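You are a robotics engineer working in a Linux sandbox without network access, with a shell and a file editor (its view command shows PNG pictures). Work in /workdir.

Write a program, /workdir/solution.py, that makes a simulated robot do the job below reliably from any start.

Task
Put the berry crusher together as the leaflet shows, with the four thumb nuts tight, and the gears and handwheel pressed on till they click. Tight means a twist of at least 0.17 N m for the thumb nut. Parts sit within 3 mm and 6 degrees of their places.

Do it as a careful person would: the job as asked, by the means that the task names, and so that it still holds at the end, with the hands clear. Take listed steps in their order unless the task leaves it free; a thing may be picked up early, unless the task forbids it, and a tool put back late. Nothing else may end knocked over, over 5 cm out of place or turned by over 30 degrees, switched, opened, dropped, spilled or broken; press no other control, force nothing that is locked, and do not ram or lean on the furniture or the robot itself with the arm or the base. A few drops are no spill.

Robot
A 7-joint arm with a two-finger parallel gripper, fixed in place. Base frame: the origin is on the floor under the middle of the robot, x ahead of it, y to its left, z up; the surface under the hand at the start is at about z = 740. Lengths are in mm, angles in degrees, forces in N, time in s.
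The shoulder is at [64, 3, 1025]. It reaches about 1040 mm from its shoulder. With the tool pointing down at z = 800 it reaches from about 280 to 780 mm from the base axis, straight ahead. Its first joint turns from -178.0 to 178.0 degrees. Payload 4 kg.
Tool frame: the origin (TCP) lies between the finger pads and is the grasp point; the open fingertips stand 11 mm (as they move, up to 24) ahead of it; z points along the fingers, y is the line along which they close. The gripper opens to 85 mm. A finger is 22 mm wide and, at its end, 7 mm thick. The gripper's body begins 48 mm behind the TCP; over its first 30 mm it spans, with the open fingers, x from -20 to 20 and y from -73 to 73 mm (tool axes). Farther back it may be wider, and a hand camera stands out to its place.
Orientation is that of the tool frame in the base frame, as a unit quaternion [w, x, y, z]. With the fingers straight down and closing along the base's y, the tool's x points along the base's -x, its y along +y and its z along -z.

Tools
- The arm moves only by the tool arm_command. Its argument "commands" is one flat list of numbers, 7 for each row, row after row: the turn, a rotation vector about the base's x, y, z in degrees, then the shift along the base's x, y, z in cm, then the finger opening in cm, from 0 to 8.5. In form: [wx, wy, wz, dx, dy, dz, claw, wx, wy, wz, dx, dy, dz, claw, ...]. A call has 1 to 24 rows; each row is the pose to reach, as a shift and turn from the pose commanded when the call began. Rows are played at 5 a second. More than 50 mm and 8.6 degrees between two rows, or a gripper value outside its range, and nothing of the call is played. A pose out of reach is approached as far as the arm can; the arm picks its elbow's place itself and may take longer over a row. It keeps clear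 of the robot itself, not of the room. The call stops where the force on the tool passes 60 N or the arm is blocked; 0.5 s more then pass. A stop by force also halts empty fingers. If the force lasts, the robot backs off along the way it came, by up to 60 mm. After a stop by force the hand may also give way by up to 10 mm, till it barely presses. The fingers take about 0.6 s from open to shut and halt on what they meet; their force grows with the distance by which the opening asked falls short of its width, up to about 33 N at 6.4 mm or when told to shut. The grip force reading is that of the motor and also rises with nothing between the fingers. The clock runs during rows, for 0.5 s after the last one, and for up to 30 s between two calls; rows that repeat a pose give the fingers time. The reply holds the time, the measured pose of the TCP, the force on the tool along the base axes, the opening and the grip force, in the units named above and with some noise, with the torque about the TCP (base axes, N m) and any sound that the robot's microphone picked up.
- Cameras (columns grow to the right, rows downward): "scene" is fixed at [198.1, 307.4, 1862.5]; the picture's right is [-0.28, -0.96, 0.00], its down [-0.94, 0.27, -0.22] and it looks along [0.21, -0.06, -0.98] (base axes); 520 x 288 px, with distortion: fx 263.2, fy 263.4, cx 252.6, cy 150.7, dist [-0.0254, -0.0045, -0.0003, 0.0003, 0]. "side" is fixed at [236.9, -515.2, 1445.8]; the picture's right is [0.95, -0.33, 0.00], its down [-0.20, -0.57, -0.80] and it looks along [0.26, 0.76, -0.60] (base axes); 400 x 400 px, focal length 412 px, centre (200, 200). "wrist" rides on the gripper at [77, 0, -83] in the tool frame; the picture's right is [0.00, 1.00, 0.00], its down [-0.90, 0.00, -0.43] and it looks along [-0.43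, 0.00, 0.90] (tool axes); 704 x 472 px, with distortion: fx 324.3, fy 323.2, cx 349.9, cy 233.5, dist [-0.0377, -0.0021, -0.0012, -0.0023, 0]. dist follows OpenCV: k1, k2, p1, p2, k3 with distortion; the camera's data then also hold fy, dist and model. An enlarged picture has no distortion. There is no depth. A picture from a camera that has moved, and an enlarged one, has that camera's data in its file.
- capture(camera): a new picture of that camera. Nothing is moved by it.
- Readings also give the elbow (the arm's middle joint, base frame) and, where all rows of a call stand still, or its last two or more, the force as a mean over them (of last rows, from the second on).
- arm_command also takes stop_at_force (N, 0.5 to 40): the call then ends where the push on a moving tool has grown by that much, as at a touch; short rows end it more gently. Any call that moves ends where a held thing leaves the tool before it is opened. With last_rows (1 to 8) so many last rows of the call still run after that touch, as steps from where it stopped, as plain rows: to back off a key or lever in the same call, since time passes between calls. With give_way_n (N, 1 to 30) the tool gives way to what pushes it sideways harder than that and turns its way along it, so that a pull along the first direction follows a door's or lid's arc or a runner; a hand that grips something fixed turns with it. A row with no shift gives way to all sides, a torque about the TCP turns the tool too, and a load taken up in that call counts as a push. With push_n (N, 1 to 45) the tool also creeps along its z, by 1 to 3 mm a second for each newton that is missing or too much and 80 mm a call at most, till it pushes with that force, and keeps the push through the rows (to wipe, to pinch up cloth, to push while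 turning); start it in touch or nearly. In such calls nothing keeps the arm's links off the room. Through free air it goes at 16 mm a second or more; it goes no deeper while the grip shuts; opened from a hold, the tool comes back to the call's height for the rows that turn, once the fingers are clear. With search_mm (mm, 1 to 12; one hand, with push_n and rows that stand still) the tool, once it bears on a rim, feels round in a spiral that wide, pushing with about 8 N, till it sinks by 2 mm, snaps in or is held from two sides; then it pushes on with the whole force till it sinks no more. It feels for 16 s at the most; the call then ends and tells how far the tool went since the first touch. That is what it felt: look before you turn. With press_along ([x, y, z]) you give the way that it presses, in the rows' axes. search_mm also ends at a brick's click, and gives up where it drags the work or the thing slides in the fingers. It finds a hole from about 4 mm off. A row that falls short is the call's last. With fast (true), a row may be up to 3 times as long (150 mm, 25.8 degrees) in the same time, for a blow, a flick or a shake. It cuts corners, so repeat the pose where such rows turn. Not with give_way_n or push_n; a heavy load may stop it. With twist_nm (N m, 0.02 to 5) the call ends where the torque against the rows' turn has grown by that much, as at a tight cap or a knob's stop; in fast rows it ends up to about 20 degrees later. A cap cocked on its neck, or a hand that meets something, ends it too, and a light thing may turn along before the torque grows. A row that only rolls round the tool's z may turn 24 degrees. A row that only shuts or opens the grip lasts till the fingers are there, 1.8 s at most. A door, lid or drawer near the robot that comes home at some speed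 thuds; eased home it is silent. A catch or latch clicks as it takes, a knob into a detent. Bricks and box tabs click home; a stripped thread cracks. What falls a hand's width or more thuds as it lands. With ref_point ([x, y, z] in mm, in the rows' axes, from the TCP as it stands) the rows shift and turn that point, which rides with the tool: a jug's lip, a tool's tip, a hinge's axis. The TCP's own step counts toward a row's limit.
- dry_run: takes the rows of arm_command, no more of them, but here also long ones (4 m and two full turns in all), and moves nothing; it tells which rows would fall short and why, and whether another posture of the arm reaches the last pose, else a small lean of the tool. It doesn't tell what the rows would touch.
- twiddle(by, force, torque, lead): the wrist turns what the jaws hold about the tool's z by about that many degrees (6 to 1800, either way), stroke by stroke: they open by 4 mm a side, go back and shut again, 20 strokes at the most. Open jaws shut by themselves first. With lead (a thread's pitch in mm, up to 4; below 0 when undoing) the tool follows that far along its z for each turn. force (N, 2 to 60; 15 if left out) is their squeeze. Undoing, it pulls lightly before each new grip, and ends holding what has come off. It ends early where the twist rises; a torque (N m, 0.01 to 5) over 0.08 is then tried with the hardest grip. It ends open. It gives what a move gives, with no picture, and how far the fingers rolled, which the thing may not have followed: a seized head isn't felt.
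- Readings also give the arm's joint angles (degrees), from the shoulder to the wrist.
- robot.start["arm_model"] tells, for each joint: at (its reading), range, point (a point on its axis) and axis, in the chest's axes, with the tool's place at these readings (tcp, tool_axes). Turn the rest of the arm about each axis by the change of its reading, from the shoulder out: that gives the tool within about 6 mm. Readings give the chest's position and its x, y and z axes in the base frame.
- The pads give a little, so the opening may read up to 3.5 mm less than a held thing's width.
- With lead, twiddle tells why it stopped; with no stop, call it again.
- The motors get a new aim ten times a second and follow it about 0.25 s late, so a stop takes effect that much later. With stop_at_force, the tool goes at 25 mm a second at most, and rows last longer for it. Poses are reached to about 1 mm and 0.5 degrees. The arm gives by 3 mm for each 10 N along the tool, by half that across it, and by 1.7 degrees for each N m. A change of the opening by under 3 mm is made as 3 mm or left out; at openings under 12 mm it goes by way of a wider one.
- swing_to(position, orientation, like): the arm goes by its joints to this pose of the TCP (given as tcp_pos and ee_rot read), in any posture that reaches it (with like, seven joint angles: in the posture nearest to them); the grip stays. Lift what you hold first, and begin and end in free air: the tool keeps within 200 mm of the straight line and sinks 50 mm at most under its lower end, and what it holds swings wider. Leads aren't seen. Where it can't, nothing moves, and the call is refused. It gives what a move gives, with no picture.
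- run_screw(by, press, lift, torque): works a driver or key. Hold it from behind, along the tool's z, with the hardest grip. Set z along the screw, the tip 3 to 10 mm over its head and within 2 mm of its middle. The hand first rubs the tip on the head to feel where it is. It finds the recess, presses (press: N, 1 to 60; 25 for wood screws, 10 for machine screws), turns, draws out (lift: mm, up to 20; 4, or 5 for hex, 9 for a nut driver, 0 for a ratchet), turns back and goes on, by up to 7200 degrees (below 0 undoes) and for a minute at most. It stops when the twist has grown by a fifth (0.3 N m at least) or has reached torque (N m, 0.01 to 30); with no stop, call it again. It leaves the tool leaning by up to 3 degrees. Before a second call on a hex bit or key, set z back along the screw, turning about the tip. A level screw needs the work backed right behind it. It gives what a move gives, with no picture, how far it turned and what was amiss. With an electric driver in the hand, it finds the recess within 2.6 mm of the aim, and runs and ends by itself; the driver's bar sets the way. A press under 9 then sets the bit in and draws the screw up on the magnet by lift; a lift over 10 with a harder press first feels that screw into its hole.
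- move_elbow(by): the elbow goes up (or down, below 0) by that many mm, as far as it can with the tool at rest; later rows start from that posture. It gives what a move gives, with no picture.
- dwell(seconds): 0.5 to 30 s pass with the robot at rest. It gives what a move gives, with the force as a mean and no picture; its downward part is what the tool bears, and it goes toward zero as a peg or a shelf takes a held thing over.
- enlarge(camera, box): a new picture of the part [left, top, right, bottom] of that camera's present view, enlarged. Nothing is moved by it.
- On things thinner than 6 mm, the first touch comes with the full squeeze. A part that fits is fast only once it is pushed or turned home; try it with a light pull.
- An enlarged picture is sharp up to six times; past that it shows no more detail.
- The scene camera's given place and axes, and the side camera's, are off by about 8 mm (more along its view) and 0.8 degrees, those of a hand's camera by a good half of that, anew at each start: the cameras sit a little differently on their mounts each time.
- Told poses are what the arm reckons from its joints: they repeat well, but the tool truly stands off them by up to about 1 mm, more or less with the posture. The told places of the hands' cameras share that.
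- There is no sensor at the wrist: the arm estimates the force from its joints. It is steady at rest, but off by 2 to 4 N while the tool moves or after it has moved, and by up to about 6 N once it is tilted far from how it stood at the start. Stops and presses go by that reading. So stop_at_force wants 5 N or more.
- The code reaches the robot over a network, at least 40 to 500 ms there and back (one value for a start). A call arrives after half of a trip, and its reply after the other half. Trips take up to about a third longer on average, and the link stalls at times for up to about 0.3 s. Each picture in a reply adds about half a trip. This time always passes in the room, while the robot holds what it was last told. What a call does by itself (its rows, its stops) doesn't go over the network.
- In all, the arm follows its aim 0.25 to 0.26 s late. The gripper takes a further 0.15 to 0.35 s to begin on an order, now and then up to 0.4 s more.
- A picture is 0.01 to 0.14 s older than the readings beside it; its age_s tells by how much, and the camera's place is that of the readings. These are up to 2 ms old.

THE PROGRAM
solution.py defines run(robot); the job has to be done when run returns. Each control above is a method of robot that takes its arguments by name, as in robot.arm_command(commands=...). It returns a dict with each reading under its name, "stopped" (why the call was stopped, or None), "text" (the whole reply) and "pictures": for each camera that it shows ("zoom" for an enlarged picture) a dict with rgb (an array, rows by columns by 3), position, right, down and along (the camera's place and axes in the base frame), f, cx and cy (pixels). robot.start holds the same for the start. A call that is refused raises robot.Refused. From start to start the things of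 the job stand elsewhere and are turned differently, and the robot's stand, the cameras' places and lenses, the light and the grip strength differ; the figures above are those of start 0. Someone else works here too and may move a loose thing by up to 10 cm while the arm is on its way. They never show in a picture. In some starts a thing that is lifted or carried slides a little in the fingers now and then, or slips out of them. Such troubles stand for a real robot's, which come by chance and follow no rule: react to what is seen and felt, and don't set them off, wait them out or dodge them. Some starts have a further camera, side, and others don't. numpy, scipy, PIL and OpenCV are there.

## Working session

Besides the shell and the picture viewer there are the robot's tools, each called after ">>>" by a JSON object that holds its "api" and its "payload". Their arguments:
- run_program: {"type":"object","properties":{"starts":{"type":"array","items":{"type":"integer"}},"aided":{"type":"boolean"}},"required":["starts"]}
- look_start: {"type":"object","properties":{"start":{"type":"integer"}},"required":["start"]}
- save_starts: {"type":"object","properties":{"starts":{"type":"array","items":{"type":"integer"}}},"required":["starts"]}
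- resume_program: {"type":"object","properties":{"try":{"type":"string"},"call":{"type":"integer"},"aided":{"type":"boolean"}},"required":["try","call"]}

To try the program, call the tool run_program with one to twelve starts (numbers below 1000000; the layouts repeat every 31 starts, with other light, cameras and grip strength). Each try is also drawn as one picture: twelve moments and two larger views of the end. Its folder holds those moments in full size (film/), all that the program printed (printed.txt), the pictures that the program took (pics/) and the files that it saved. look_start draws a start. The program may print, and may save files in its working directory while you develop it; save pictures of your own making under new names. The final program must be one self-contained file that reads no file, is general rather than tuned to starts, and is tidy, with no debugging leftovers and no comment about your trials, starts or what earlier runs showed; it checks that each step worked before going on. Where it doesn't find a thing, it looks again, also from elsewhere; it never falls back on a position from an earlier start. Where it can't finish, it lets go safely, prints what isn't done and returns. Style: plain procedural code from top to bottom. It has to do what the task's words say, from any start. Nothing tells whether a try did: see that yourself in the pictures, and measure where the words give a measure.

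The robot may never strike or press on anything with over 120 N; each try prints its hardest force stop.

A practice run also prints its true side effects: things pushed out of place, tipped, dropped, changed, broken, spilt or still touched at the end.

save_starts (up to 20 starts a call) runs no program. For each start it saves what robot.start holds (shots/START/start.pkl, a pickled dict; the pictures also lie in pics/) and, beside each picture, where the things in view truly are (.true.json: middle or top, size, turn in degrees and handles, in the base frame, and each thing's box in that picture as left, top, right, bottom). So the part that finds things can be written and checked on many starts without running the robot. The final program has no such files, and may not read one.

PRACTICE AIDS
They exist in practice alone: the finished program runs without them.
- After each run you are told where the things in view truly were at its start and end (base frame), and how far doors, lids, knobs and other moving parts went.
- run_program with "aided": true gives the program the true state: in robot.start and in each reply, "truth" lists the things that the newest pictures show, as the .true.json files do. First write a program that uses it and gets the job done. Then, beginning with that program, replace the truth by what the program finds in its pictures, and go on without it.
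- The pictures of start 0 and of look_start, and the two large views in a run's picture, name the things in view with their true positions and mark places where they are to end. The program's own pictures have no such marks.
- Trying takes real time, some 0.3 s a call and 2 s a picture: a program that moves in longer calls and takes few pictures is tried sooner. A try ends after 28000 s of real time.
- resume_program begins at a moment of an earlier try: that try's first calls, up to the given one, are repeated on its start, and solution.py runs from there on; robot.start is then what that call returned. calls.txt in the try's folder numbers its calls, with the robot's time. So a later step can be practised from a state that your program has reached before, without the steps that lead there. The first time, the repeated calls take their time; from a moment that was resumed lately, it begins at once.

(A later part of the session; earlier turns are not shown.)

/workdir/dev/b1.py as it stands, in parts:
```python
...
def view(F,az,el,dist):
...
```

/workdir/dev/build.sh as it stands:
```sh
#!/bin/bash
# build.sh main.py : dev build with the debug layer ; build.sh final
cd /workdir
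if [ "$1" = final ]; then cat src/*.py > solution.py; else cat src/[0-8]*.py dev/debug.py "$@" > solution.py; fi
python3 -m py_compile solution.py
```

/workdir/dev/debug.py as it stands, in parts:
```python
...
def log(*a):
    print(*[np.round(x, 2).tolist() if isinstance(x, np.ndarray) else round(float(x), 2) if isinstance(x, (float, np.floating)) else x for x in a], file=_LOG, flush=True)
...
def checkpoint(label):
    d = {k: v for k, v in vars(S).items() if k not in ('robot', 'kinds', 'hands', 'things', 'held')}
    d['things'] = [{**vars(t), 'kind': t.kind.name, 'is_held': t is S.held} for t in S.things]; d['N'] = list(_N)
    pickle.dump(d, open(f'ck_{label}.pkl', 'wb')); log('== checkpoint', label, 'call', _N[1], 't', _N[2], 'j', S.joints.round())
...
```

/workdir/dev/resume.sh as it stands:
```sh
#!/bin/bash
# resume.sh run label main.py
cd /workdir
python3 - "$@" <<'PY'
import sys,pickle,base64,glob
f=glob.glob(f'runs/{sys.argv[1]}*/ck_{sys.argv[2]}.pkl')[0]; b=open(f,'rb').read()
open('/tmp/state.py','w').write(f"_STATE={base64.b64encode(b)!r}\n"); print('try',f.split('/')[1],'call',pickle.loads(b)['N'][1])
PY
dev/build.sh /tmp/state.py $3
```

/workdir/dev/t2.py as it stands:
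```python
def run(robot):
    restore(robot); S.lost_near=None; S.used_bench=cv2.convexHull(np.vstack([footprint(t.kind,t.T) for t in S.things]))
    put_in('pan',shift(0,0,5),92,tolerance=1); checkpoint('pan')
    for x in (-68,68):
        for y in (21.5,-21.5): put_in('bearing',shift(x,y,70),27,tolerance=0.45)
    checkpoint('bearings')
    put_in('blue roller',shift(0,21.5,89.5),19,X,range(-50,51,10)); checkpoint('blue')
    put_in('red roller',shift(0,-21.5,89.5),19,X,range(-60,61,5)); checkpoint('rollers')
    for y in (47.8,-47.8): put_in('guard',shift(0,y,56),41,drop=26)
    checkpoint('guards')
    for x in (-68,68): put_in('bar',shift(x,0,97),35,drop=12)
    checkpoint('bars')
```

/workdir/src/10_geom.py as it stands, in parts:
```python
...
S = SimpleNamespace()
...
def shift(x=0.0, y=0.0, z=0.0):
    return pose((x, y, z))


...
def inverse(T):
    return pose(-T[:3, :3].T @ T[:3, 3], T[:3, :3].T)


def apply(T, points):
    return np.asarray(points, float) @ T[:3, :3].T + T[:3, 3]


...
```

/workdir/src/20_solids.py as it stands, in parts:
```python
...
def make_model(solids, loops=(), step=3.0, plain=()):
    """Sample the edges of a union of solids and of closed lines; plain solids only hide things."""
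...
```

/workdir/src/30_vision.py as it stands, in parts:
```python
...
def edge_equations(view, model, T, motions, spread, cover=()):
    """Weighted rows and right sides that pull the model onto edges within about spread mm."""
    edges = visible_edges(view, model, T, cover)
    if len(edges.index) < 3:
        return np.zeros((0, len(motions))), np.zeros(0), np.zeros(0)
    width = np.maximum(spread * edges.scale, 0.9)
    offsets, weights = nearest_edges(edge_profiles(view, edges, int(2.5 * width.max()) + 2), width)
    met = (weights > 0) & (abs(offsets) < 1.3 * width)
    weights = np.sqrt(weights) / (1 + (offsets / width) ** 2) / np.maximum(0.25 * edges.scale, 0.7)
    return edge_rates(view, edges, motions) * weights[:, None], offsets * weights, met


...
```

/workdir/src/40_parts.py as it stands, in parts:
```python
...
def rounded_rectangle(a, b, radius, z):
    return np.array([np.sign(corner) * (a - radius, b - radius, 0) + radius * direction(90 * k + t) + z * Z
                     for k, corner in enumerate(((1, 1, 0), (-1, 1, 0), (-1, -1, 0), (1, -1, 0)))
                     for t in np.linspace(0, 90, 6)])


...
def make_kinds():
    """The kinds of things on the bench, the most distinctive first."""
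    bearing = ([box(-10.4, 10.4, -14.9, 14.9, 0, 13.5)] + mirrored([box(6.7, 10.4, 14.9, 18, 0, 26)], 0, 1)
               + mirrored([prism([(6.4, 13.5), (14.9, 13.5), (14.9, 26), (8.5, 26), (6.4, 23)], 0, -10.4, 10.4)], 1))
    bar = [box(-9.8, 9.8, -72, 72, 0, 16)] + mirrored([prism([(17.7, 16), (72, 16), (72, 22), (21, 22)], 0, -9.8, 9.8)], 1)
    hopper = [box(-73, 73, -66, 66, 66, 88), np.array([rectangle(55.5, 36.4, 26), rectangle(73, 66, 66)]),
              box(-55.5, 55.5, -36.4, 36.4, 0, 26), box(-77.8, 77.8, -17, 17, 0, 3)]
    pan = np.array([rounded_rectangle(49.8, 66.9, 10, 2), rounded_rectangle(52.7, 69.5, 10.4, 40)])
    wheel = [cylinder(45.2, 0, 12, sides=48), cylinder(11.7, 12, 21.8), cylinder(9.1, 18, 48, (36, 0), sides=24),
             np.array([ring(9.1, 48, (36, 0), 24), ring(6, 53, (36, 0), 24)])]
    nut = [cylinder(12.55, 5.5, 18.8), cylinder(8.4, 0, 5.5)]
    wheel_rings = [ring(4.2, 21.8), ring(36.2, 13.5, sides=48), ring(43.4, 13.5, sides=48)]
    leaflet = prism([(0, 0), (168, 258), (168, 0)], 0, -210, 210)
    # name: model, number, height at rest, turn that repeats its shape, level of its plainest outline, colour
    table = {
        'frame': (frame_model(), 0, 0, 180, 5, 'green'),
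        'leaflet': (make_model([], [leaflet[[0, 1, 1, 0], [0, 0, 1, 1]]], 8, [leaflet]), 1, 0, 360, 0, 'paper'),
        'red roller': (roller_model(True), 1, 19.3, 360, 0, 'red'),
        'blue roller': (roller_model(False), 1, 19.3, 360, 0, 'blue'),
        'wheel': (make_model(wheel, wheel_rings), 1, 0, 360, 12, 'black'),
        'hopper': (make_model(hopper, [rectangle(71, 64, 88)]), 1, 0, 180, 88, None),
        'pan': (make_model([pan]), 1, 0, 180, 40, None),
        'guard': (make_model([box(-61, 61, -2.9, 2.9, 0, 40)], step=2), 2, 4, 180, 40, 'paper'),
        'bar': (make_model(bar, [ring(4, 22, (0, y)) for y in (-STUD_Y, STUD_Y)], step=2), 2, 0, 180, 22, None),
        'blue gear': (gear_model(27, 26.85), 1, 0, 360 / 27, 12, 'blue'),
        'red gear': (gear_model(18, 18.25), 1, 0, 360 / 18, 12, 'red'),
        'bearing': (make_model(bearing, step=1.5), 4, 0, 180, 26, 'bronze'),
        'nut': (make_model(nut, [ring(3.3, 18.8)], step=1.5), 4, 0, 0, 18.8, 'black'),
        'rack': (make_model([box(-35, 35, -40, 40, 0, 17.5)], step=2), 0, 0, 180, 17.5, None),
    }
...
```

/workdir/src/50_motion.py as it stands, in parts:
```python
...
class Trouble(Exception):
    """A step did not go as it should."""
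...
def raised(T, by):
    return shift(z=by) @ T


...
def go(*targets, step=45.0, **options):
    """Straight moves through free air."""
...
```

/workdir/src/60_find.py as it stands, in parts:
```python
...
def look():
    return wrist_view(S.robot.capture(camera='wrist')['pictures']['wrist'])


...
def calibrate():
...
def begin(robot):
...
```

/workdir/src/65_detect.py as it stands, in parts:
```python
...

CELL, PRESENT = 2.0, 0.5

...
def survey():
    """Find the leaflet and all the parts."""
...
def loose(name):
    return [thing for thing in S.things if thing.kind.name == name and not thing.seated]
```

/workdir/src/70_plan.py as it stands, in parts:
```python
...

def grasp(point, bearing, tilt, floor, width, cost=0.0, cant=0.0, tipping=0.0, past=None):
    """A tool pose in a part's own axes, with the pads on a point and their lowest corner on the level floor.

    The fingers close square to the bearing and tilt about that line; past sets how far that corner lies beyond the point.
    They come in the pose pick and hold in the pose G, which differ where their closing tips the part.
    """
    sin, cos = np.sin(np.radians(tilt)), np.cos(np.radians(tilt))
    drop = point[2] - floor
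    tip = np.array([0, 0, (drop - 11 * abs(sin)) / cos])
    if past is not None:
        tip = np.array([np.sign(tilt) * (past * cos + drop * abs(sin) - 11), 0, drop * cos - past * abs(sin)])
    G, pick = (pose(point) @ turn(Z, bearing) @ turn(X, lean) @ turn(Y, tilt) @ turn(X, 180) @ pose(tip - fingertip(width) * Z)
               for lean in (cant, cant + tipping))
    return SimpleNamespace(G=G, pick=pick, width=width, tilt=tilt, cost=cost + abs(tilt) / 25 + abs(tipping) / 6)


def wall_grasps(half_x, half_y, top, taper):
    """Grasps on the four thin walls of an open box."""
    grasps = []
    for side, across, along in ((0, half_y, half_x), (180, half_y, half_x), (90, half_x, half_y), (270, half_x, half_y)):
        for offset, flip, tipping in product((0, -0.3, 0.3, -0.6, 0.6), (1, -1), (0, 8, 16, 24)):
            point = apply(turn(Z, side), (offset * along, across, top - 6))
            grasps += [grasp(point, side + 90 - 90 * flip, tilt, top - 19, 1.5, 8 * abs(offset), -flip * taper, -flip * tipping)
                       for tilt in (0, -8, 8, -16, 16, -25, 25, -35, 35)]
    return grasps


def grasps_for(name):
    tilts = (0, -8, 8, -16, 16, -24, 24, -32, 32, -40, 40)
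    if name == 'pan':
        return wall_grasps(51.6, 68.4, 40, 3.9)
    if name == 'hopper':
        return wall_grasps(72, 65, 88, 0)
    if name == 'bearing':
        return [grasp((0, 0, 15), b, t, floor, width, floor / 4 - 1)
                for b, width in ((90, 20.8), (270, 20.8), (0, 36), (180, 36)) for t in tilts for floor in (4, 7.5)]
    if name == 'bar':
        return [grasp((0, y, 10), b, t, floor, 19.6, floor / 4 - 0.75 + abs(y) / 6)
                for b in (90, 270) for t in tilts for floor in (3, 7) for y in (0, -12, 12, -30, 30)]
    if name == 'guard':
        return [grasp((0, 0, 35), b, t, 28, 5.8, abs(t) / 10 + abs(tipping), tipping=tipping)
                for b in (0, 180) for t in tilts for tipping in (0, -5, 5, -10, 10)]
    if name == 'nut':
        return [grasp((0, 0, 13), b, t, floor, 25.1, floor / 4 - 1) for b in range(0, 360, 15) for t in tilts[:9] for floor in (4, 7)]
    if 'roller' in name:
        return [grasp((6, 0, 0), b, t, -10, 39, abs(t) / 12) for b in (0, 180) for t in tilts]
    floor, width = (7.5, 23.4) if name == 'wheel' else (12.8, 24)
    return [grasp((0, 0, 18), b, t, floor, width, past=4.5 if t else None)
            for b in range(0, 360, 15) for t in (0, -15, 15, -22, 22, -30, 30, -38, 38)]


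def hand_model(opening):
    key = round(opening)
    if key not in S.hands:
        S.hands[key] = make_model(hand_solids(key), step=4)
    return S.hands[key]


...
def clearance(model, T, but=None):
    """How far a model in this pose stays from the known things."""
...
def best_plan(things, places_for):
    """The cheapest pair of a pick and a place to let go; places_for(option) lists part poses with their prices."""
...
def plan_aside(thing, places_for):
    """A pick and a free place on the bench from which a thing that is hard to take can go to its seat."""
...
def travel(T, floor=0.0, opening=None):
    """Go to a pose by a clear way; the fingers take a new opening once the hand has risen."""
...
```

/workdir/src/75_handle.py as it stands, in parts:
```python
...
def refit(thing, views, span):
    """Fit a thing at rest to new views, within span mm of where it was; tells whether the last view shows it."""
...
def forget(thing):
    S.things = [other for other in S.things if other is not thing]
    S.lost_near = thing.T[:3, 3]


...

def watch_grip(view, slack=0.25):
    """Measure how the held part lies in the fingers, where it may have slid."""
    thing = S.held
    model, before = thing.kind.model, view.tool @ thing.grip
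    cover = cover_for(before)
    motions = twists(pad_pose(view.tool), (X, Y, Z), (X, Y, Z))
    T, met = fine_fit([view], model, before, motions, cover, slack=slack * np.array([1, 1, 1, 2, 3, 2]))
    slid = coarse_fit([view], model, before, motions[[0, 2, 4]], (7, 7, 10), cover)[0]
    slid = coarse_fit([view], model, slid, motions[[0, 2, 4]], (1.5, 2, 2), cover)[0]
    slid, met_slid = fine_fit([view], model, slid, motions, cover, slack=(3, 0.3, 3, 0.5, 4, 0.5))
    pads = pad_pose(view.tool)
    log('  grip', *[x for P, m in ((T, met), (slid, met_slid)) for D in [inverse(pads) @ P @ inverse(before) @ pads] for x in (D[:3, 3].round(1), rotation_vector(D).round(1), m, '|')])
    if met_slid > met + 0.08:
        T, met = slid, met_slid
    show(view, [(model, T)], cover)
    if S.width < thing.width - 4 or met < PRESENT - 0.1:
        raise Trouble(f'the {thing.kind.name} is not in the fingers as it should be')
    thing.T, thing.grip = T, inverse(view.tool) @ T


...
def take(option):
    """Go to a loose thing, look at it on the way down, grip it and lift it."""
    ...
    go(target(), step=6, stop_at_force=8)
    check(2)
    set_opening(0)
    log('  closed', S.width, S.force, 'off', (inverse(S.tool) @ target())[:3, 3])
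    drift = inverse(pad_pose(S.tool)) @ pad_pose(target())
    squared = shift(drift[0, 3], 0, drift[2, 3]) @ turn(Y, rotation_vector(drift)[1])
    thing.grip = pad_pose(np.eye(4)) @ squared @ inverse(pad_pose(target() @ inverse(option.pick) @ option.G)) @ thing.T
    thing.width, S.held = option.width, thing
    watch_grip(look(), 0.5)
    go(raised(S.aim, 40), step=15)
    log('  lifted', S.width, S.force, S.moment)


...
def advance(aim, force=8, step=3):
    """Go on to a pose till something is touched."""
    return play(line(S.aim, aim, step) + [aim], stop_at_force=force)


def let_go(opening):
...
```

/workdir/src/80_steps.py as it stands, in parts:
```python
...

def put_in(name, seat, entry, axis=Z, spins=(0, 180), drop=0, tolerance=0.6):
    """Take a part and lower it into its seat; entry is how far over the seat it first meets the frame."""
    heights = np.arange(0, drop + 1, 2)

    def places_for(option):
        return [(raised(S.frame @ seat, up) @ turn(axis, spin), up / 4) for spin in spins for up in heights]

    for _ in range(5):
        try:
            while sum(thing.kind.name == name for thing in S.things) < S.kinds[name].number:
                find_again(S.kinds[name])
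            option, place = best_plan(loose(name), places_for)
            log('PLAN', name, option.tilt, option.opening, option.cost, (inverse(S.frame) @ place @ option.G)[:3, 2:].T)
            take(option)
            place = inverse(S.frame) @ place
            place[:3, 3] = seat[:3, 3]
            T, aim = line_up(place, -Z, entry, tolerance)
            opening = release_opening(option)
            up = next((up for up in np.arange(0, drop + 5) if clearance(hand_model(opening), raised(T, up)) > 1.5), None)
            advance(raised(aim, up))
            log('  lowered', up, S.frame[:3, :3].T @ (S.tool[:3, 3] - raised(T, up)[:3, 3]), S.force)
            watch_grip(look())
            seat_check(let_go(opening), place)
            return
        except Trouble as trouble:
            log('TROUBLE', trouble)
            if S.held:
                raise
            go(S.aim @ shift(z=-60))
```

View /tmp/a.png

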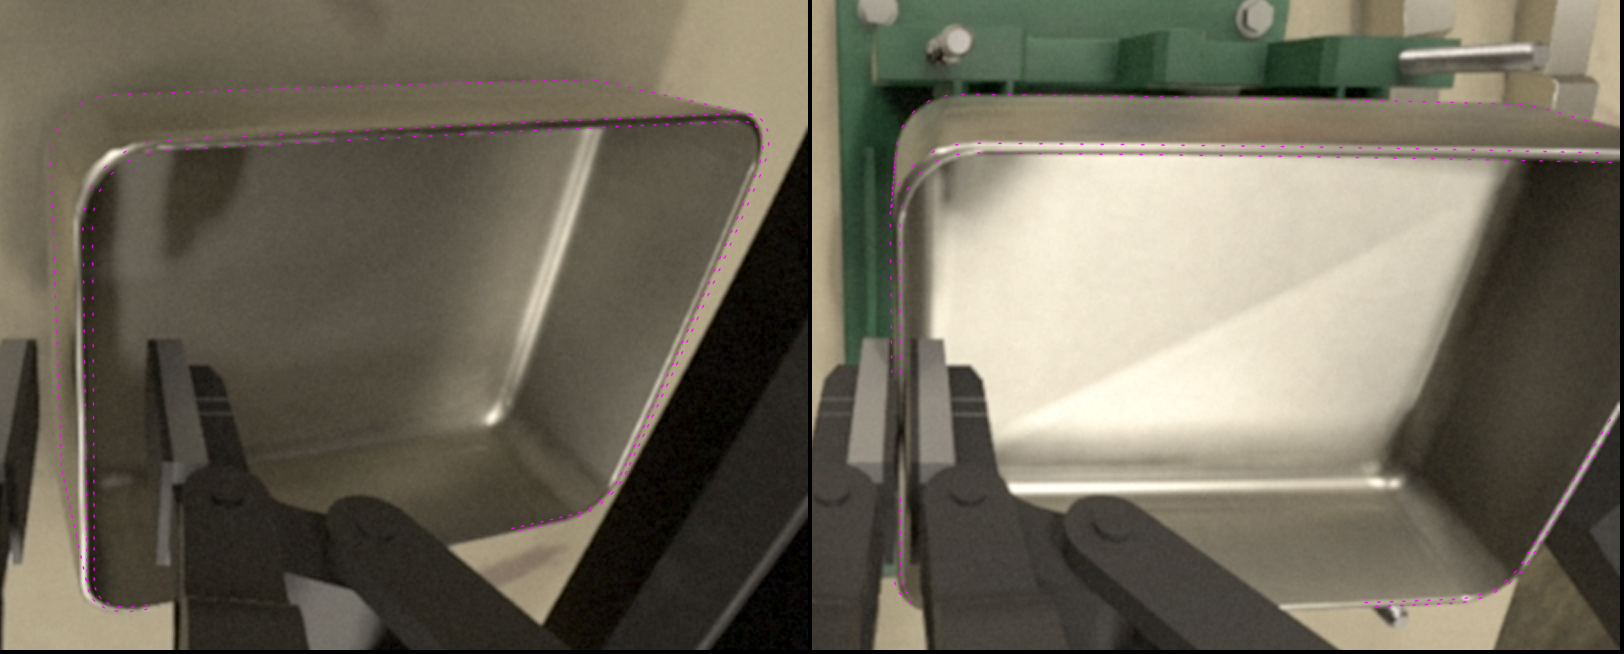

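```bash
cd /workdir; python3 - <<'EOF'
p='/workdir/src/40_parts.py'; s=open(p).read()
s=s.replace("pan = np.array([rounded_rectangle(49.8, 66.9, 10, 2), rounded_rectangle(52.7, 69.5, 10.4, 40)])","pan = np.array([rounded_rectangle(52.8, 69.9, 11.5, z) for z in (3, 39.5)])")
s=s.replace("(make_model([pan]), 1, 0, 180, 40, None)","(make_model([pan], [rounded_rectangle(51.3, 68.4, 10, 39.5)]), 1, 0, 180, 39.5, None)")
open(p,'w').write(s)
p='/workdir/src/70_plan.py'; s=open(p).read()
s=s.replace("def wall_grasps(half_x, half_y, top, taper)","def wall_grasps(half_x, half_y, top)").replace("top - 19, 1.5, 8 * abs(offset), -flip * taper, -flip * tipping)","top - 19, 3, 8 * abs(offset), -flip * tipping)")
s=s.replace("wall_grasps(51.6, 68.4, 40, 3.9)","wall_grasps(51.4, 68.4, 40)").replace("wall_grasps(72, 65, 88, 0)","wall_grasps(71.7, 64.7, 88)")
s=s.replace("cost=0.0, cant=0.0, tipping=0.0","cost=0.0, tipping=0.0").replace("for lean in (cant, cant + tipping))","for lean in (0, tipping))")
open(p,'w').write(s)
p='/workdir/src/30_vision.py'; s=open(p).read()
s=s.replace("    met = (weights > 0) & (abs(offsets) < 1.3 * width)\n","    met = np.minimum(1.4 * weights, 1) * (abs(offsets) < 1.3 * width)\n")
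open(p,'w').write(s)
p='/workdir/src/75_handle.py'; s=open(p).read()
s=s.replace("def watch_grip(view, slack=0.25):","def watch_grip(view, slack=0.25, fresh=False):")
s=s.replace("    if met_slid > met + 0.08:\n","    if met_slid > met + (0.15 if fresh or met > 0.9 * thing.match else 0.04):\n")
s=s.replace("    thing.T, thing.grip = T, inverse(view.tool) @ T\n","    thing.T, thing.grip, thing.match = T, inverse(view.tool) @ T, met\n")
s=s.replace("watch_grip(look(), 0.5)","watch_grip(look(), 0.5, fresh=True)")
s=s.replace("S.width < thing.width - 4 or met < PRESENT - 0.1","S.width < max(thing.width - 4, 0.8) or met < PRESENT - 0.1")
open(p,'w').write(s)
p='/workdir/src/65_detect.py'; s=open(p).read()
s=s.replace("CELL, PRESENT = 2.0, 0.5","CELL, PRESENT = 2.0, 0.4")
open(p,'w').write(s)
p='/workdir/src/80_steps.py'; s=open(p).read()
s=s.replace("np.arange(0, drop + 5) if clearance(hand_model(opening), raised(T, up)) > 1.5), None)","np.arange(0, drop + 15) if clearance(hand_model(opening), raised(T, up)) > 1.2), drop + 15)")
open(p,'w').write(s)
EOF
dev/resume.sh 008 survey dev/t2.py
```

```text
try 008_start0 call 42
```

>>> {"api": "resume_program", "payload": {"try": "008_start0", "call": 42}}

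```text
start 0: the program crashed; ended at 166 s after 71 calls; force stops 0; side effects: none; picture: runs/011_start0/film.png
truly, at the start (base frame, mm): juice pan middle [533.0, 604.0, 760.0], turned -42.0 degrees; bronze bearing middle [369.0, 552.0, 753.0], turned 73.0 degrees; bronze bearing middle [358.0, 471.0, 753.0], turned -113.0 degrees; bronze bearing middle [302.0, 331.0, 753.0], turned 164.0 degrees; bronze bearing middle [246.0, 504.0, 753.0], turned 152.0 degrees; splash guard middle [114.0, 387.0, 764.0], turned -16.0 degrees; clamp bar middle [410.0, 116.0, 751.0], turned 47.0 degrees; splash guard middle [127.0, 431.0, 764.0], turned -16.0 degrees; clamp bar middle [438.0, 180.0, 751.0], turned -125.0 degrees; red roller middle [580.0, 13.0, 759.0], turned 34.0 degrees; blue roller middle [614.0, 126.0, 759.0], turned 40.0 degrees; hopper middle [335.0, 693.0, 784.0], turned -117.0 degrees; thumb nut middle [467.0, 21.0, 750.0], turned 47.0 degrees; thumb nut middle [288.0, 214.0, 750.0], turned 48.0 degrees; thumb nut middle [694.0, -99.0, 750.0], turned -7.0 degrees; thumb nut middle [558.0, -82.0, 750.0], turned -92.0 degrees
truly, at the end (base frame, mm): juice pan middle [488.0, 318.0, 765.0], turned 135.0 degrees; bronze bearing middle [369.0, 552.0, 753.0], turned 73.0 degrees; bronze bearing middle [260.0, 412.0, 769.0], turned 79.0 degrees; bronze bearing middle [302.0, 331.0, 753.0], turned 164.0 degrees; bronze bearing middle [455.0, 382.0, 823.0], turned 135.0 degrees; splash guard middle [114.0, 387.0, 764.0], turned -16.0 degrees; clamp bar middle [410.0, 116.0, 751.0], turned 47.0 degrees; splash guard middle [127.0, 431.0, 764.0], turned -16.0 degrees; clamp bar middle [438.0, 180.0, 751.0], turned -125.0 degrees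; red roller middle [580.0, 13.0, 759.0], turned 34.0 degrees; blue roller middle [614.0, 126.0, 759.0], turned 40.0 degrees; hopper middle [335.0, 693.0, 784.0], turned -117.0 degrees; thumb nut middle [467.0, 21.0, 750.0], turned 47.0 degrees; thumb nut middle [288.0, 214.0, 750.0], turned 48.0 degrees; thumb nut middle [694.0, -99.0, 750.0], turned -7.0 degrees; thumb nut middle [558.0, -82.0, 750.0], turned -92.0 degrees
Traceback (most recent call last):
  File "solution.py", line 1388, in run
    for y in (21.5,-21.5): put_in('bearing',shift(x,y,70),27,tolerance=0.45)
                           ~~~~~~^^^^^^^^^^^^^^^^^^^^^^^^^^^^^^^^^^^^^^^^^^^
  File "solution.py", line 1318, in put_in
    T, aim = line_up(place, -Z, entry, tolerance)
             ~~~~~~~^^^^^^^^^^^^^^^^^^^^^^^^^^^^^
  File "solution.py", line 1246, in line_up
    travel(far @ target(S.frame))
    ~~~~~~^^^^^^^^^^^^^^^^^^^^^^^
  File "solution.py", line 1144, in travel
    go(*poses)
    ~~^^^^^^^^
  File "solution.py", line 556, in go
    raise Trouble(f"the hand did not get through ({reply['stopped'] or 'out of reach'})")
<run_path>.Trouble: the hand did not get through (stopped in row 14: the held thing left the tool; the commanded pose is now the measured one)
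```

```bash
cd /workdir; grep -v creep runs/011_start0/log.txt | sed -n '/closed/,$p' | cut -c1-260
```

```text
  closed 2.9 [-0.1, -1.5, 0.6] off [0.14, -0.28, 0.68]
   view 27 call 63
  grip [-0.0, 0.2, 0.1] [0.5, 0.2, -0.2] 0.74 | [-0.2, 0.2, 1.5] [0.1, -0.5, -0.3] 0.7 |
  lifted 2.9 [-0.7, -0.3, -2.7] [0.09, 0.08, 0.17]
   view 28 call 67
  grip [0.0, 0.2, 0.0] [0.2, -0.4, 0.1] 0.87 | [-0.2, 0.2, 0.8] [-0.1, -0.4, -0.0] 0.87 |
  frame [0.19, -0.3, -0.11] 0.01 0.72
   view 29 call 69
  grip [-0.1, -0.1, -0.0] [-0.0, 0.1, 0.1] 0.9 | [-0.2, -0.1, -0.1] [0.0, 0.1, 0.0] 0.9 |
  frame [0.07, -0.23, 0.12] -0.0 0.72
  lowered 0 [0.44, 0.13, 1.51] [-1.7, -0.6, 1.3]
   view 30 call 76
  grip [0.0, 0.0, 0.0] [0.0, 0.1, -0.0] 0.87 | [0.9, -0.0, -0.5] [0.2, 1.9, 0.0] 0.83 |
   view 31 call 79
  frame [0.04, 0.08, 0.18] -0.01 0.63
  SEAT pan [0.68, 0.13, 0.49] [0.34, -0.53, 0.07] 0.8
== checkpoint pan call 79 t 120.5 j [49.0, 52.0, 24.0, 68.0, -20.0, 65.0, -70.0]
PLAN bearing 0 36.8 0.0 [[0.0, -0.0, -1.0], [-68.0, 21.5, 97.43]]
   view 32 call 82
  refit bearing [0.79, -1.35, -0.1] -0.38 z -0.1 met 0.86
   view 33 call 84
  refit bearing [-0.13, 0.12, -0.01] -0.01 z -0.1 met 0.83
   view 34 call 86
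  refit bearing [0.16, -0.06, 0.19] -0.07 z 0.09 met 0.8
  closed 21.3 [-2.0, -0.7, -0.6] off [-0.15, 0.35, 0.5]
   view 35 call 88
  grip [0.0, -0.2, 0.1] [0.0, 0.2, 0.2] 0.79 | [-0.1, -0.2, 0.2] [-0.0, 0.1, 0.1] 0.79 |
  lifted 21.3 [-1.7, -0.6, -0.7] [0.2, -0.18, 0.0]
   view 36 call 91
  grip [-0.1, 0.1, -0.2] [0.0, 0.1, 0.1] 0.78 | [0.3, 0.1, -0.6] [0.1, 0.1, 0.1] 0.79 |
  frame [-0.0, 0.01, 0.08] 0.01 0.71
   view 37 call 93
  grip [0.1, 0.2, -0.1] [0.1, -0.1, 0.1] 0.73 | [0.8, 0.3, -0.8] [0.1, 0.0, 0.1] 0.79 |
  frame [0.1, 0.18, 0.32] 0.01 0.71
  lowered 0 [-0.0, 0.07, 0.47] [-0.9, -0.6, -0.5]
   view 38 call 99
  grip [-0.1, -0.2, -0.1] [-0.2, -0.0, -0.4] 0.71 | [1.6, -0.1, -1.8] [-0.2, 1.2, -0.1] 0.71 |
   view 39 call 102
  frame [0.45, 0.22, 0.46] -0.0 0.69
  SEAT bearing [0.08, -0.26, -0.05] [-0.31, 0.37, 0.17] 0.84
PLAN bearing 0 36.8 0.0 [[0.0, -0.0, -1.0], [-68.0, -21.5, 97.43]]
   view 40 call 105
  refit bearing [0.07, -1.06, 0.1] 0.11 z 0.1 met 0.85
   view 41 call 107
  refit bearing [0.15, -0.01, 0.11] -0.07 z 0.22 met 0.85
   view 42 call 109
  refit bearing [0.07, -0.06, 0.13] -0.07 z 0.35 met 0.85
  closed 20.8 [-1.7, -0.8, 0.3] off [0.22, -0.43, 0.74]
   view 43 call 111
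  grip [-0.2, 0.2, 0.0] [-0.0, -0.2, 0.0] 0.8 | [-0.4, 0.1, 0.2] [0.0, -0.4, 0.1] 0.8 |
  lifted 20.8 [-2.0, -0.6, -1.5] [0.08, -0.27, -0.26]
   >> 113 arm_command heard: thud / stopped in row 14: the held thing left the tool; the commanded pose is now the measured one
TROUBLE the hand did not get through (stopped in row 14: the held thing left the tool; the commanded pose is now the measured one)
```

View /workdir/runs/011_start0/film.png

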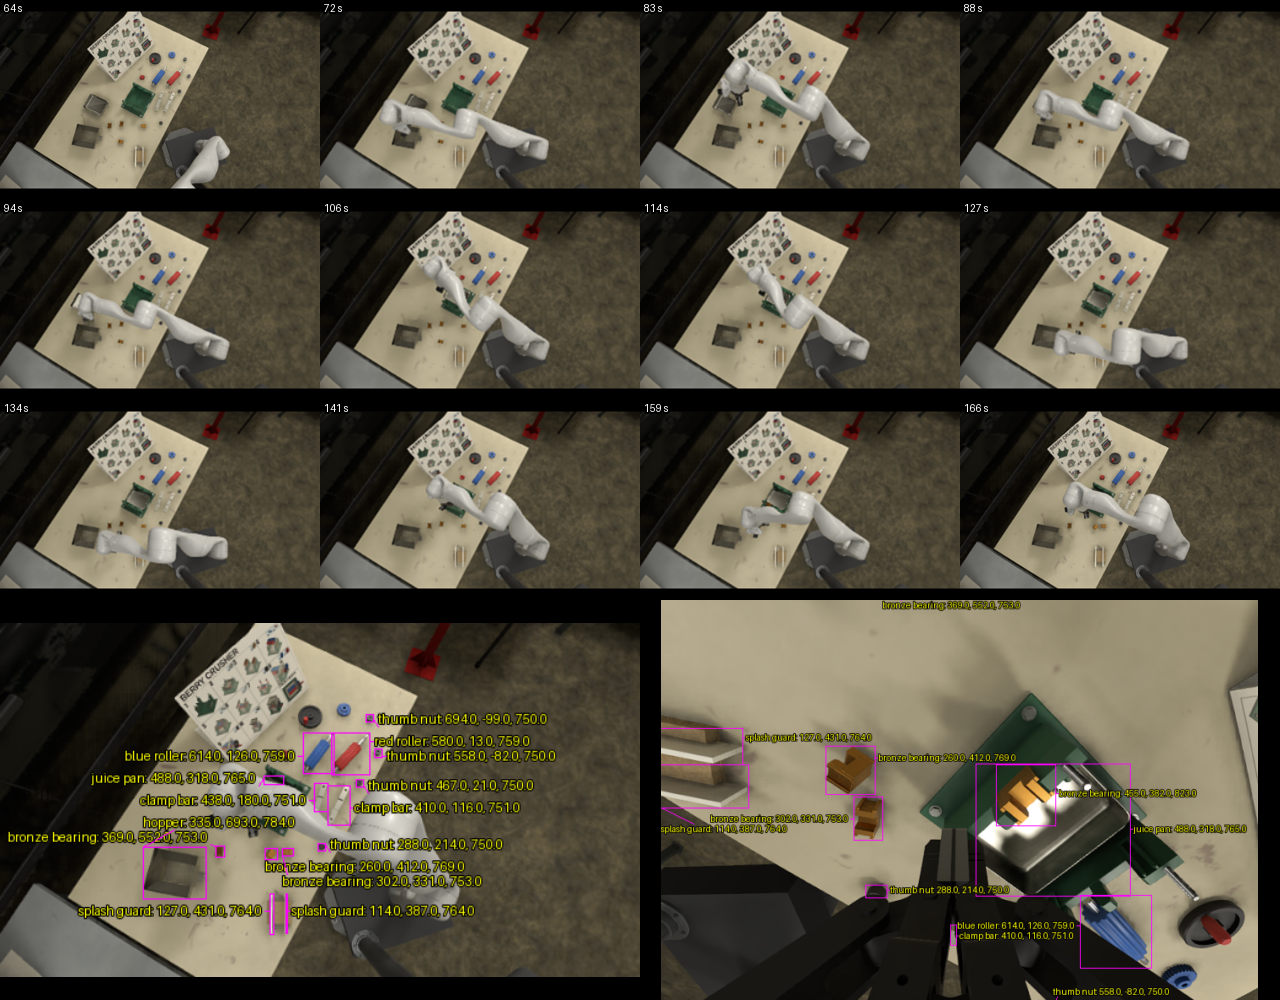

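```bash
cd /workdir
python3 - <<'EOF'
p='/workdir/src/80_steps.py'; s=open(p).read()
s=s.replace('''            if S.held:
                raise
            go(S.aim @ shift(z=-60))
''','''            if S.held:
                log('HELD', S.width, apply(inverse(S.frame), S.tool[:3, 3]))
                if S.width > 1 and 'left the tool' not in str(trouble):
                    raise
                S.held.T = S.tool @ S.held.grip
                forget(S.held)
                S.held = None
                S.robot.dwell(seconds=2)
            go(S.aim @ shift(z=-60))
''')
s=s.replace("            option, place = best_plan(loose(name), places_for)\n","            option, place = direct_plan(name, places_for)\n")
s=s.replace("def put_in(",'''def set_down(place):
    """Put the held part on the bench."""
    travel(raised(place, 25) @ inverse(S.held.grip))
    watch_grip(look())
    advance(raised(place, -1) @ inverse(S.held.grip))
    thing = let_go(S.held.width + 14)
    thing.T = place
    if not refit(thing, [look()], 6):
        forget(thing)


def direct_plan(name, places_for):
    """A plan that takes a part straight to its seat; one that lies badly is first set down in a free place."""
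    plan = best_plan(loose(name), places_for)
    if plan:
        return plan
    for thing in loose(name):
        aside = plan_aside(thing, places_for)
        if aside:
            log('ASIDE', name)
            take(aside[0])
            set_down(aside[1])
            raise Trouble(f'the {name} was set down nearer')
    raise Trouble(f'the {name} cannot be reached')


def put_in(''')
open(p,'w').write(s)
EOF
cat > dev/t3.py <<'EOF'
def run(robot):
    begin(robot); calibrate(); survey(); checkpoint('survey')
    try:
        put_in('pan',shift(0,0,5),92,tolerance=1); checkpoint('pan')
        for x in (-68,68):
            for y in (21.5,-21.5): put_in('bearing',shift(x,y,70),27,tolerance=0.45)
        checkpoint('bearings')
        put_in('blue roller',shift(0,21.5,89.5),19,X,range(-50,51,10)); checkpoint('blue')
        put_in('red roller',shift(0,-21.5,89.5),19,X,range(-60,61,5)); checkpoint('rollers')
        for y in (47.8,-47.8): put_in('guard',shift(0,y,56),41,drop=26)
        checkpoint('guards')
        for x in (-68,68): put_in('bar',shift(x,0,97),35,drop=12)
        checkpoint('bars')
    except Trouble as t: log('END',t)
EOF
dev/build.sh dev/t3.py
```

```text
(no output)
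```

>>> {"api": "run_program", "payload": {"starts": [1,2,3,4,7,9]}}

```text
start 1: the program ran to its end; ended at 579 s after 372 calls; force stops 0; side effects: none; picture: runs/012_start1/film.png
truly, at the start (base frame, mm): juice pan middle [442.0, 538.0, 760.0], turned -60.0 degrees; bronze bearing middle [459.0, 62.0, 753.0], turned -21.0 degrees; bronze bearing middle [304.0, 463.0, 753.0], turned -118.0 degrees; bronze bearing middle [175.0, 547.0, 753.0], turned 47.0 degrees; bronze bearing middle [271.0, 352.0, 753.0], turned 164.0 degrees; splash guard middle [140.0, 428.0, 764.0], turned -50.0 degrees; clamp bar middle [335.0, 212.0, 751.0], turned 33.0 degrees; splash guard middle [175.0, 457.0, 764.0], turned -50.0 degrees; clamp bar middle [426.0, 211.0, 751.0], turned 54.0 degrees; red roller middle [578.0, 64.0, 759.0], turned 51.0 degrees; blue roller middle [630.0, 106.0, 759.0], turned 46.0 degrees; hopper middle [273.0, 629.0, 784.0], turned 55.0 degrees; thumb nut middle [208.0, 309.0, 750.0], turned -62.0 degrees; thumb nut middle [431.0, 116.0, 750.0], turned -31.0 degrees; thumb nut middle [698.0, 249.0, 750.0], turned 107.0 degrees; thumb nut middle [860.0, 78.0, 750.0], turned -67.0 degrees
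truly, at the end (base frame, mm): juice pan middle [488.0, 318.0, 765.0], turned 135.0 degrees; bronze bearing middle [456.0, 382.0, 839.0], turned 135.0 degrees; bronze bearing middle [424.0, 351.0, 823.0], turned 136.0 degrees; bronze bearing middle [175.0, 547.0, 753.0], turned 47.0 degrees; bronze bearing middle [551.0, 286.0, 823.0], turned 137.0 degrees; splash guard middle [455.0, 285.0, 816.0], turned -45.0 degrees; clamp bar middle [440.0, 366.0, 869.0], turned 135.0 degrees; splash guard middle [512.0, 361.0, 809.0], turned 133.0 degrees; clamp bar middle [536.0, 270.0, 860.0], turned 135.0 degrees; red roller middle [491.0, 290.0, 821.0], turned -141.0 degrees; blue roller middle [510.0, 324.0, 836.0], turned 57.0 degrees; hopper middle [273.0, 629.0, 784.0], turned 55.0 degrees; thumb nut middle [208.0, 309.0, 750.0], turned -62.0 degrees; thumb nut middle [431.0, 116.0, 750.0], turned -31.0 degrees; thumb nut middle [698.0, 249.0, 750.0], turned 107.0 degrees; thumb nut middle [860.0, 78.0, 750.0], turned -67.0 degrees

start 2: the program ran to its end; ended at 635 s after 327 calls; force stops 0; side effects: none; picture: runs/012_start2/film.png
truly, at the start (base frame, mm): juice pan middle [401.0, 425.0, 760.0], turned -34.0 degrees; bronze bearing middle [304.0, 296.0, 753.0], turned -154.0 degrees; bronze bearing middle [135.0, 345.0, 753.0], turned -101.0 degrees; bronze bearing middle [382.0, 99.0, 753.0], turned 117.0 degrees; bronze bearing middle [619.0, 531.0, 753.0], turned -164.0 degrees; splash guard middle [206.0, 400.0, 764.0], turned -7.0 degrees; clamp bar middle [392.0, 152.0, 751.0], turned 45.0 degrees; splash guard middle [212.0, 446.0, 764.0], turned -7.0 degrees; clamp bar middle [622.0, 395.0, 751.0], turned 17.0 degrees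; red roller middle [584.0, 37.0, 759.0], turned 34.0 degrees; blue roller middle [665.0, 82.0, 759.0], turned 45.0 degrees; hopper middle [243.0, 660.0, 784.0], turned -133.0 degrees; thumb nut middle [396.0, 246.0, 750.0], turned -31.0 degrees; thumb nut middle [633.0, 203.0, 750.0], turned -107.0 degrees; thumb nut middle [543.0, -70.0, 750.0], turned -115.0 degrees; thumb nut middle [707.0, -45.0, 750.0], turned 166.0 degrees
truly, at the end (base frame, mm): juice pan middle [524.0, 282.0, 765.0], turned 135.0 degrees; bronze bearing middle [460.0, 316.0, 823.0], turned 136.0 degrees; bronze bearing middle [491.0, 346.0, 823.0], turned 135.0 degrees; bronze bearing middle [587.0, 250.0, 823.0], turned 135.0 degrees; bronze bearing middle [557.0, 220.0, 823.0], turned -45.0 degrees; splash guard middle [489.0, 250.0, 816.0], turned -45.0 degrees; clamp bar middle [475.0, 331.0, 848.0], turned -45.0 degrees; splash guard middle [557.0, 315.0, 816.0], turned 135.0 degrees; clamp bar middle [572.0, 235.0, 848.0], turned -44.0 degrees; red roller middle [524.0, 253.0, 829.0], turned 45.0 degrees; blue roller middle [546.0, 290.0, 829.0], turned -135.0 degrees; hopper middle [243.0, 660.0, 784.0], turned -133.0 degrees; thumb nut middle [396.0, 246.0, 750.0], turned -31.0 degrees; thumb nut middle [633.0, 203.0, 750.0], turned -107.0 degrees; thumb nut middle [543.0, -70.0, 750.0], turned -115.0 degrees; thumb nut middle [707.0, -45.0, 750.0], turned 166.0 degrees

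start 3: the program ran to its end; ended at 490 s after 321 calls; force stops 0; side effects: none; picture: runs/012_start3/film.png
truly, at the start (base frame, mm): juice pan middle [403.0, 633.0, 760.0], turned 54.0 degrees; bronze bearing middle [378.0, 269.0, 753.0], turned -109.0 degrees; bronze bearing middle [380.0, 509.0, 753.0], turned 4.0 degrees; bronze bearing middle [259.0, 381.0, 753.0], turned 40.0 degrees; bronze bearing middle [362.0, 148.0, 753.0], turned 35.0 degrees; splash guard middle [86.0, 453.0, 764.0], turned -58.0 degrees; clamp bar middle [270.0, 244.0, 751.0], turned 47.0 degrees; splash guard middle [125.0, 477.0, 764.0], turned -58.0 degrees; clamp bar middle [527.0, 485.0, 751.0], turned -145.0 degrees; red roller middle [545.0, 45.0, 759.0], turned 50.0 degrees; blue roller middle [587.0, 127.0, 759.0], turned 38.0 degrees; hopper middle [160.0, 668.0, 784.0], turned 107.0 degrees; thumb nut middle [705.0, 189.0, 750.0], turned 39.0 degrees; thumb nut middle [621.0, 322.0, 750.0], turned 2.0 degrees; thumb nut middle [396.0, 192.0, 750.0], turned -32.0 degrees; thumb nut middle [475.0, 27.0, 750.0], turned -101.0 degrees
truly, at the end (base frame, mm): juice pan middle [456.0, 351.0, 765.0], turned -43.0 degrees; bronze bearing middle [486.0, 291.0, 823.0], turned 135.0 degrees; bronze bearing middle [420.0, 417.0, 823.0], turned -45.0 degrees; bronze bearing middle [390.0, 387.0, 823.0], turned -45.0 degrees; bronze bearing middle [516.0, 321.0, 823.0], turned 135.0 degrees; splash guard middle [485.0, 387.0, 816.0], turned 135.0 degrees; clamp bar middle [500.0, 305.0, 848.0], turned 135.0 degrees; splash guard middle [417.0, 323.0, 804.0], turned 135.0 degrees; clamp bar middle [404.0, 402.0, 848.0], turned 134.0 degrees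; red roller middle [452.0, 324.0, 830.0], turned 45.0 degrees; blue roller middle [475.0, 361.0, 830.0], turned -135.0 degrees; hopper middle [160.0, 668.0, 784.0], turned 107.0 degrees; thumb nut middle [705.0, 189.0, 750.0], turned 39.0 degrees; thumb nut middle [621.0, 322.0, 750.0], turned 2.0 degrees; thumb nut middle [396.0, 192.0, 750.0], turned -32.0 degrees; thumb nut middle [475.0, 27.0, 750.0], turned -101.0 degrees

start 4: the program ran to its end; ended at 557 s after 328 calls; force stops 0; side effects: none; picture: runs/012_start4/film.png
truly, at the start (base frame, mm): juice pan middle [494.0, 509.0, 760.0], turned 164.0 degrees; bronze bearing middle [71.0, 430.0, 753.0], turned -122.0 degrees; bronze bearing middle [351.0, 425.0, 753.0], turned -166.0 degrees; bronze bearing middle [350.0, 125.0, 753.0], turned -109.0 degrees; bronze bearing middle [105.0, 390.0, 753.0], turned -39.0 degrees; splash guard middle [281.0, 349.0, 764.0], turned -61.0 degrees; clamp bar middle [411.0, 132.0, 751.0], turned 46.0 degrees; splash guard middle [321.0, 371.0, 764.0], turned -61.0 degrees; clamp bar middle [449.0, 188.0, 751.0], turned 65.0 degrees; red roller middle [625.0, -26.0, 759.0], turned 30.0 degrees; blue roller middle [664.0, 63.0, 759.0], turned 50.0 degrees; hopper middle [300.0, 634.0, 784.0], turned -98.0 degrees; thumb nut middle [549.0, 138.0, 750.0], turned -173.0 degrees; thumb nut middle [513.0, -58.0, 750.0], turned 115.0 degrees; thumb nut middle [338.0, 244.0, 750.0], turned -26.0 degrees; thumb nut middle [625.0, -162.0, 750.0], turned 141.0 degrees
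truly, at the end (base frame, mm): juice pan middle [524.0, 283.0, 765.0], turned -45.0 degrees; bronze bearing middle [490.0, 347.0, 823.0], turned 135.0 degrees; bronze bearing middle [556.0, 220.0, 823.0], turned -45.0 degrees; bronze bearing middle [587.0, 250.0, 823.0], turned 135.0 degrees; bronze bearing middle [460.0, 316.0, 823.0], turned -45.0 degrees; splash guard middle [556.0, 317.0, 816.0], turned 135.0 degrees; clamp bar middle [476.0, 332.0, 848.0], turned -46.0 degrees; splash guard middle [490.0, 250.0, 816.0], turned 135.0 degrees; clamp bar middle [572.0, 235.0, 848.0], turned 135.0 degrees; red roller middle [523.0, 253.0, 829.0], turned 45.0 degrees; blue roller middle [546.0, 290.0, 829.0], turned -135.0 degrees; hopper middle [300.0, 634.0, 784.0], turned -98.0 degrees; thumb nut middle [549.0, 138.0, 750.0], turned -173.0 degrees; thumb nut middle [513.0, -58.0, 750.0], turned 115.0 degrees; thumb nut middle [338.0, 244.0, 750.0], turned -26.0 degrees; thumb nut middle [625.0, -162.0, 750.0], turned 141.0 degrees

start 7: the program ran to its end; ended at 488 s after 305 calls; force stops 0; side effects: none; picture: runs/012_start7/film.png
truly, at the start (base frame, mm): juice pan middle [764.0, 333.0, 760.0], turned 76.0 degrees; bronze bearing middle [503.0, 307.0, 753.0], turned -43.0 degrees; bronze bearing middle [399.0, 512.0, 753.0], turned -25.0 degrees; bronze bearing middle [477.0, 48.0, 753.0], turned 62.0 degrees; bronze bearing middle [397.0, 422.0, 753.0], turned -174.0 degrees; splash guard middle [471.0, 455.0, 764.0], turned -117.0 degrees; clamp bar middle [434.0, 173.0, 751.0], turned 0.0 degrees; splash guard middle [512.0, 435.0, 764.0], turned -117.0 degrees; clamp bar middle [504.0, 195.0, 751.0], turned -15.0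 degrees; red roller middle [500.0, -88.0, 759.0], turned -2.0 degrees; blue roller middle [570.0, -78.0, 759.0], turned 5.0 degrees; hopper middle [684.0, 507.0, 784.0], turned -173.0 degrees; thumb nut middle [369.0, 246.0, 750.0], turned 146.0 degrees; thumb nut middle [422.0, -82.0, 750.0], turned 65.0 degrees; thumb nut middle [399.0, 312.0, 750.0], turned 10.0 degrees; thumb nut middle [419.0, 10.0, 750.0], turned -127.0 degrees
truly, at the end (base frame, mm): juice pan middle [620.0, 179.0, 765.0], turned -90.0 degrees; bronze bearing middle [598.0, 112.0, 823.0], turned -90.0 degrees; bronze bearing middle [599.0, 248.0, 823.0], turned -90.0 degrees; bronze bearing middle [641.0, 248.0, 823.0], turned 90.0 degrees; bronze bearing middle [642.0, 112.0, 823.0], turned 90.0 degrees; splash guard middle [573.0, 184.0, 787.0], turned 109.0 degrees; clamp bar middle [620.0, 248.0, 848.0], turned 90.0 degrees; splash guard middle [667.0, 181.0, 816.0], turned 90.0 degrees; clamp bar middle [620.0, 112.0, 848.0], turned -90.0 degrees; red roller middle [599.0, 160.0, 829.0], turned 0.0 degrees; blue roller middle [642.0, 169.0, 829.0], turned -180.0 degrees; hopper middle [684.0, 507.0, 784.0], turned -173.0 degrees; thumb nut middle [369.0, 246.0, 750.0], turned 146.0 degrees; thumb nut middle [422.0, -82.0, 750.0], turned 65.0 degrees; thumb nut middle [399.0, 312.0, 750.0], turned 10.0 degrees; thumb nut middle [419.0, 10.0, 750.0], turned -127.0 degrees

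start 9: the program ran to its end; ended at 488 s after 349 calls; force stops 0; side effects: none; picture: runs/012_start9/film.png
truly, at the start (base frame, mm): juice pan middle [617.0, 529.0, 760.0], turned -52.0 degrees; bronze bearing middle [278.0, 434.0, 753.0], turned -144.0 degrees; bronze bearing middle [344.0, 156.0, 753.0], turned 126.0 degrees; bronze bearing middle [351.0, 387.0, 753.0], turned 24.0 degrees; bronze bearing middle [379.0, 235.0, 753.0], turned 86.0 degrees; splash guard middle [156.0, 515.0, 764.0], turned -80.0 degrees; clamp bar middle [252.0, 312.0, 751.0], turned -113.0 degrees; splash guard middle [201.0, 523.0, 764.0], turned -80.0 degrees; clamp bar middle [443.0, 22.0, 751.0], turned 50.0 degrees; red roller middle [576.0, 64.0, 759.0], turned 53.0 degrees; blue roller middle [605.0, 143.0, 759.0], turned 51.0 degrees; hopper middle [271.0, 683.0, 784.0], turned -126.0 degrees; thumb nut middle [440.0, 167.0, 750.0], turned -53.0 degrees; thumb nut middle [607.0, -118.0, 750.0], turned -125.0 degrees; thumb nut middle [597.0, -37.0, 750.0], turned 135.0 degrees; thumb nut middle [539.0, 0.0, 750.0], turned 86.0 degrees
truly, at the end (base frame, mm): juice pan middle [488.0, 319.0, 765.0], turned 135.0 degrees; bronze bearing middle [424.0, 352.0, 823.0], turned 135.0 degrees; bronze bearing middle [520.0, 255.0, 823.0], turned 137.0 degrees; bronze bearing middle [551.0, 286.0, 823.0], turned -45.0 degrees; bronze bearing middle [454.0, 382.0, 823.0], turned -45.0 degrees; splash guard middle [450.0, 284.0, 849.0], turned 135.0 degrees; clamp bar middle [439.0, 368.0, 873.0], turned 135.0 degrees; splash guard middle [520.0, 353.0, 816.0], turned 135.0 degrees; clamp bar middle [536.0, 270.0, 858.0], turned -45.0 degrees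; red roller middle [484.0, 286.0, 837.0], turned 51.0 degrees; blue roller middle [510.0, 326.0, 830.0], turned -135.0 degrees; hopper middle [271.0, 683.0, 784.0], turned -126.0 degrees; thumb nut middle [440.0, 167.0, 750.0], turned -53.0 degrees; thumb nut middle [607.0, -118.0, 750.0], turned -125.0 degrees; thumb nut middle [597.0, -37.0, 750.0], turned 135.0 degrees; thumb nut middle [539.0, 0.0, 750.0], turned 86.0 degrees
```

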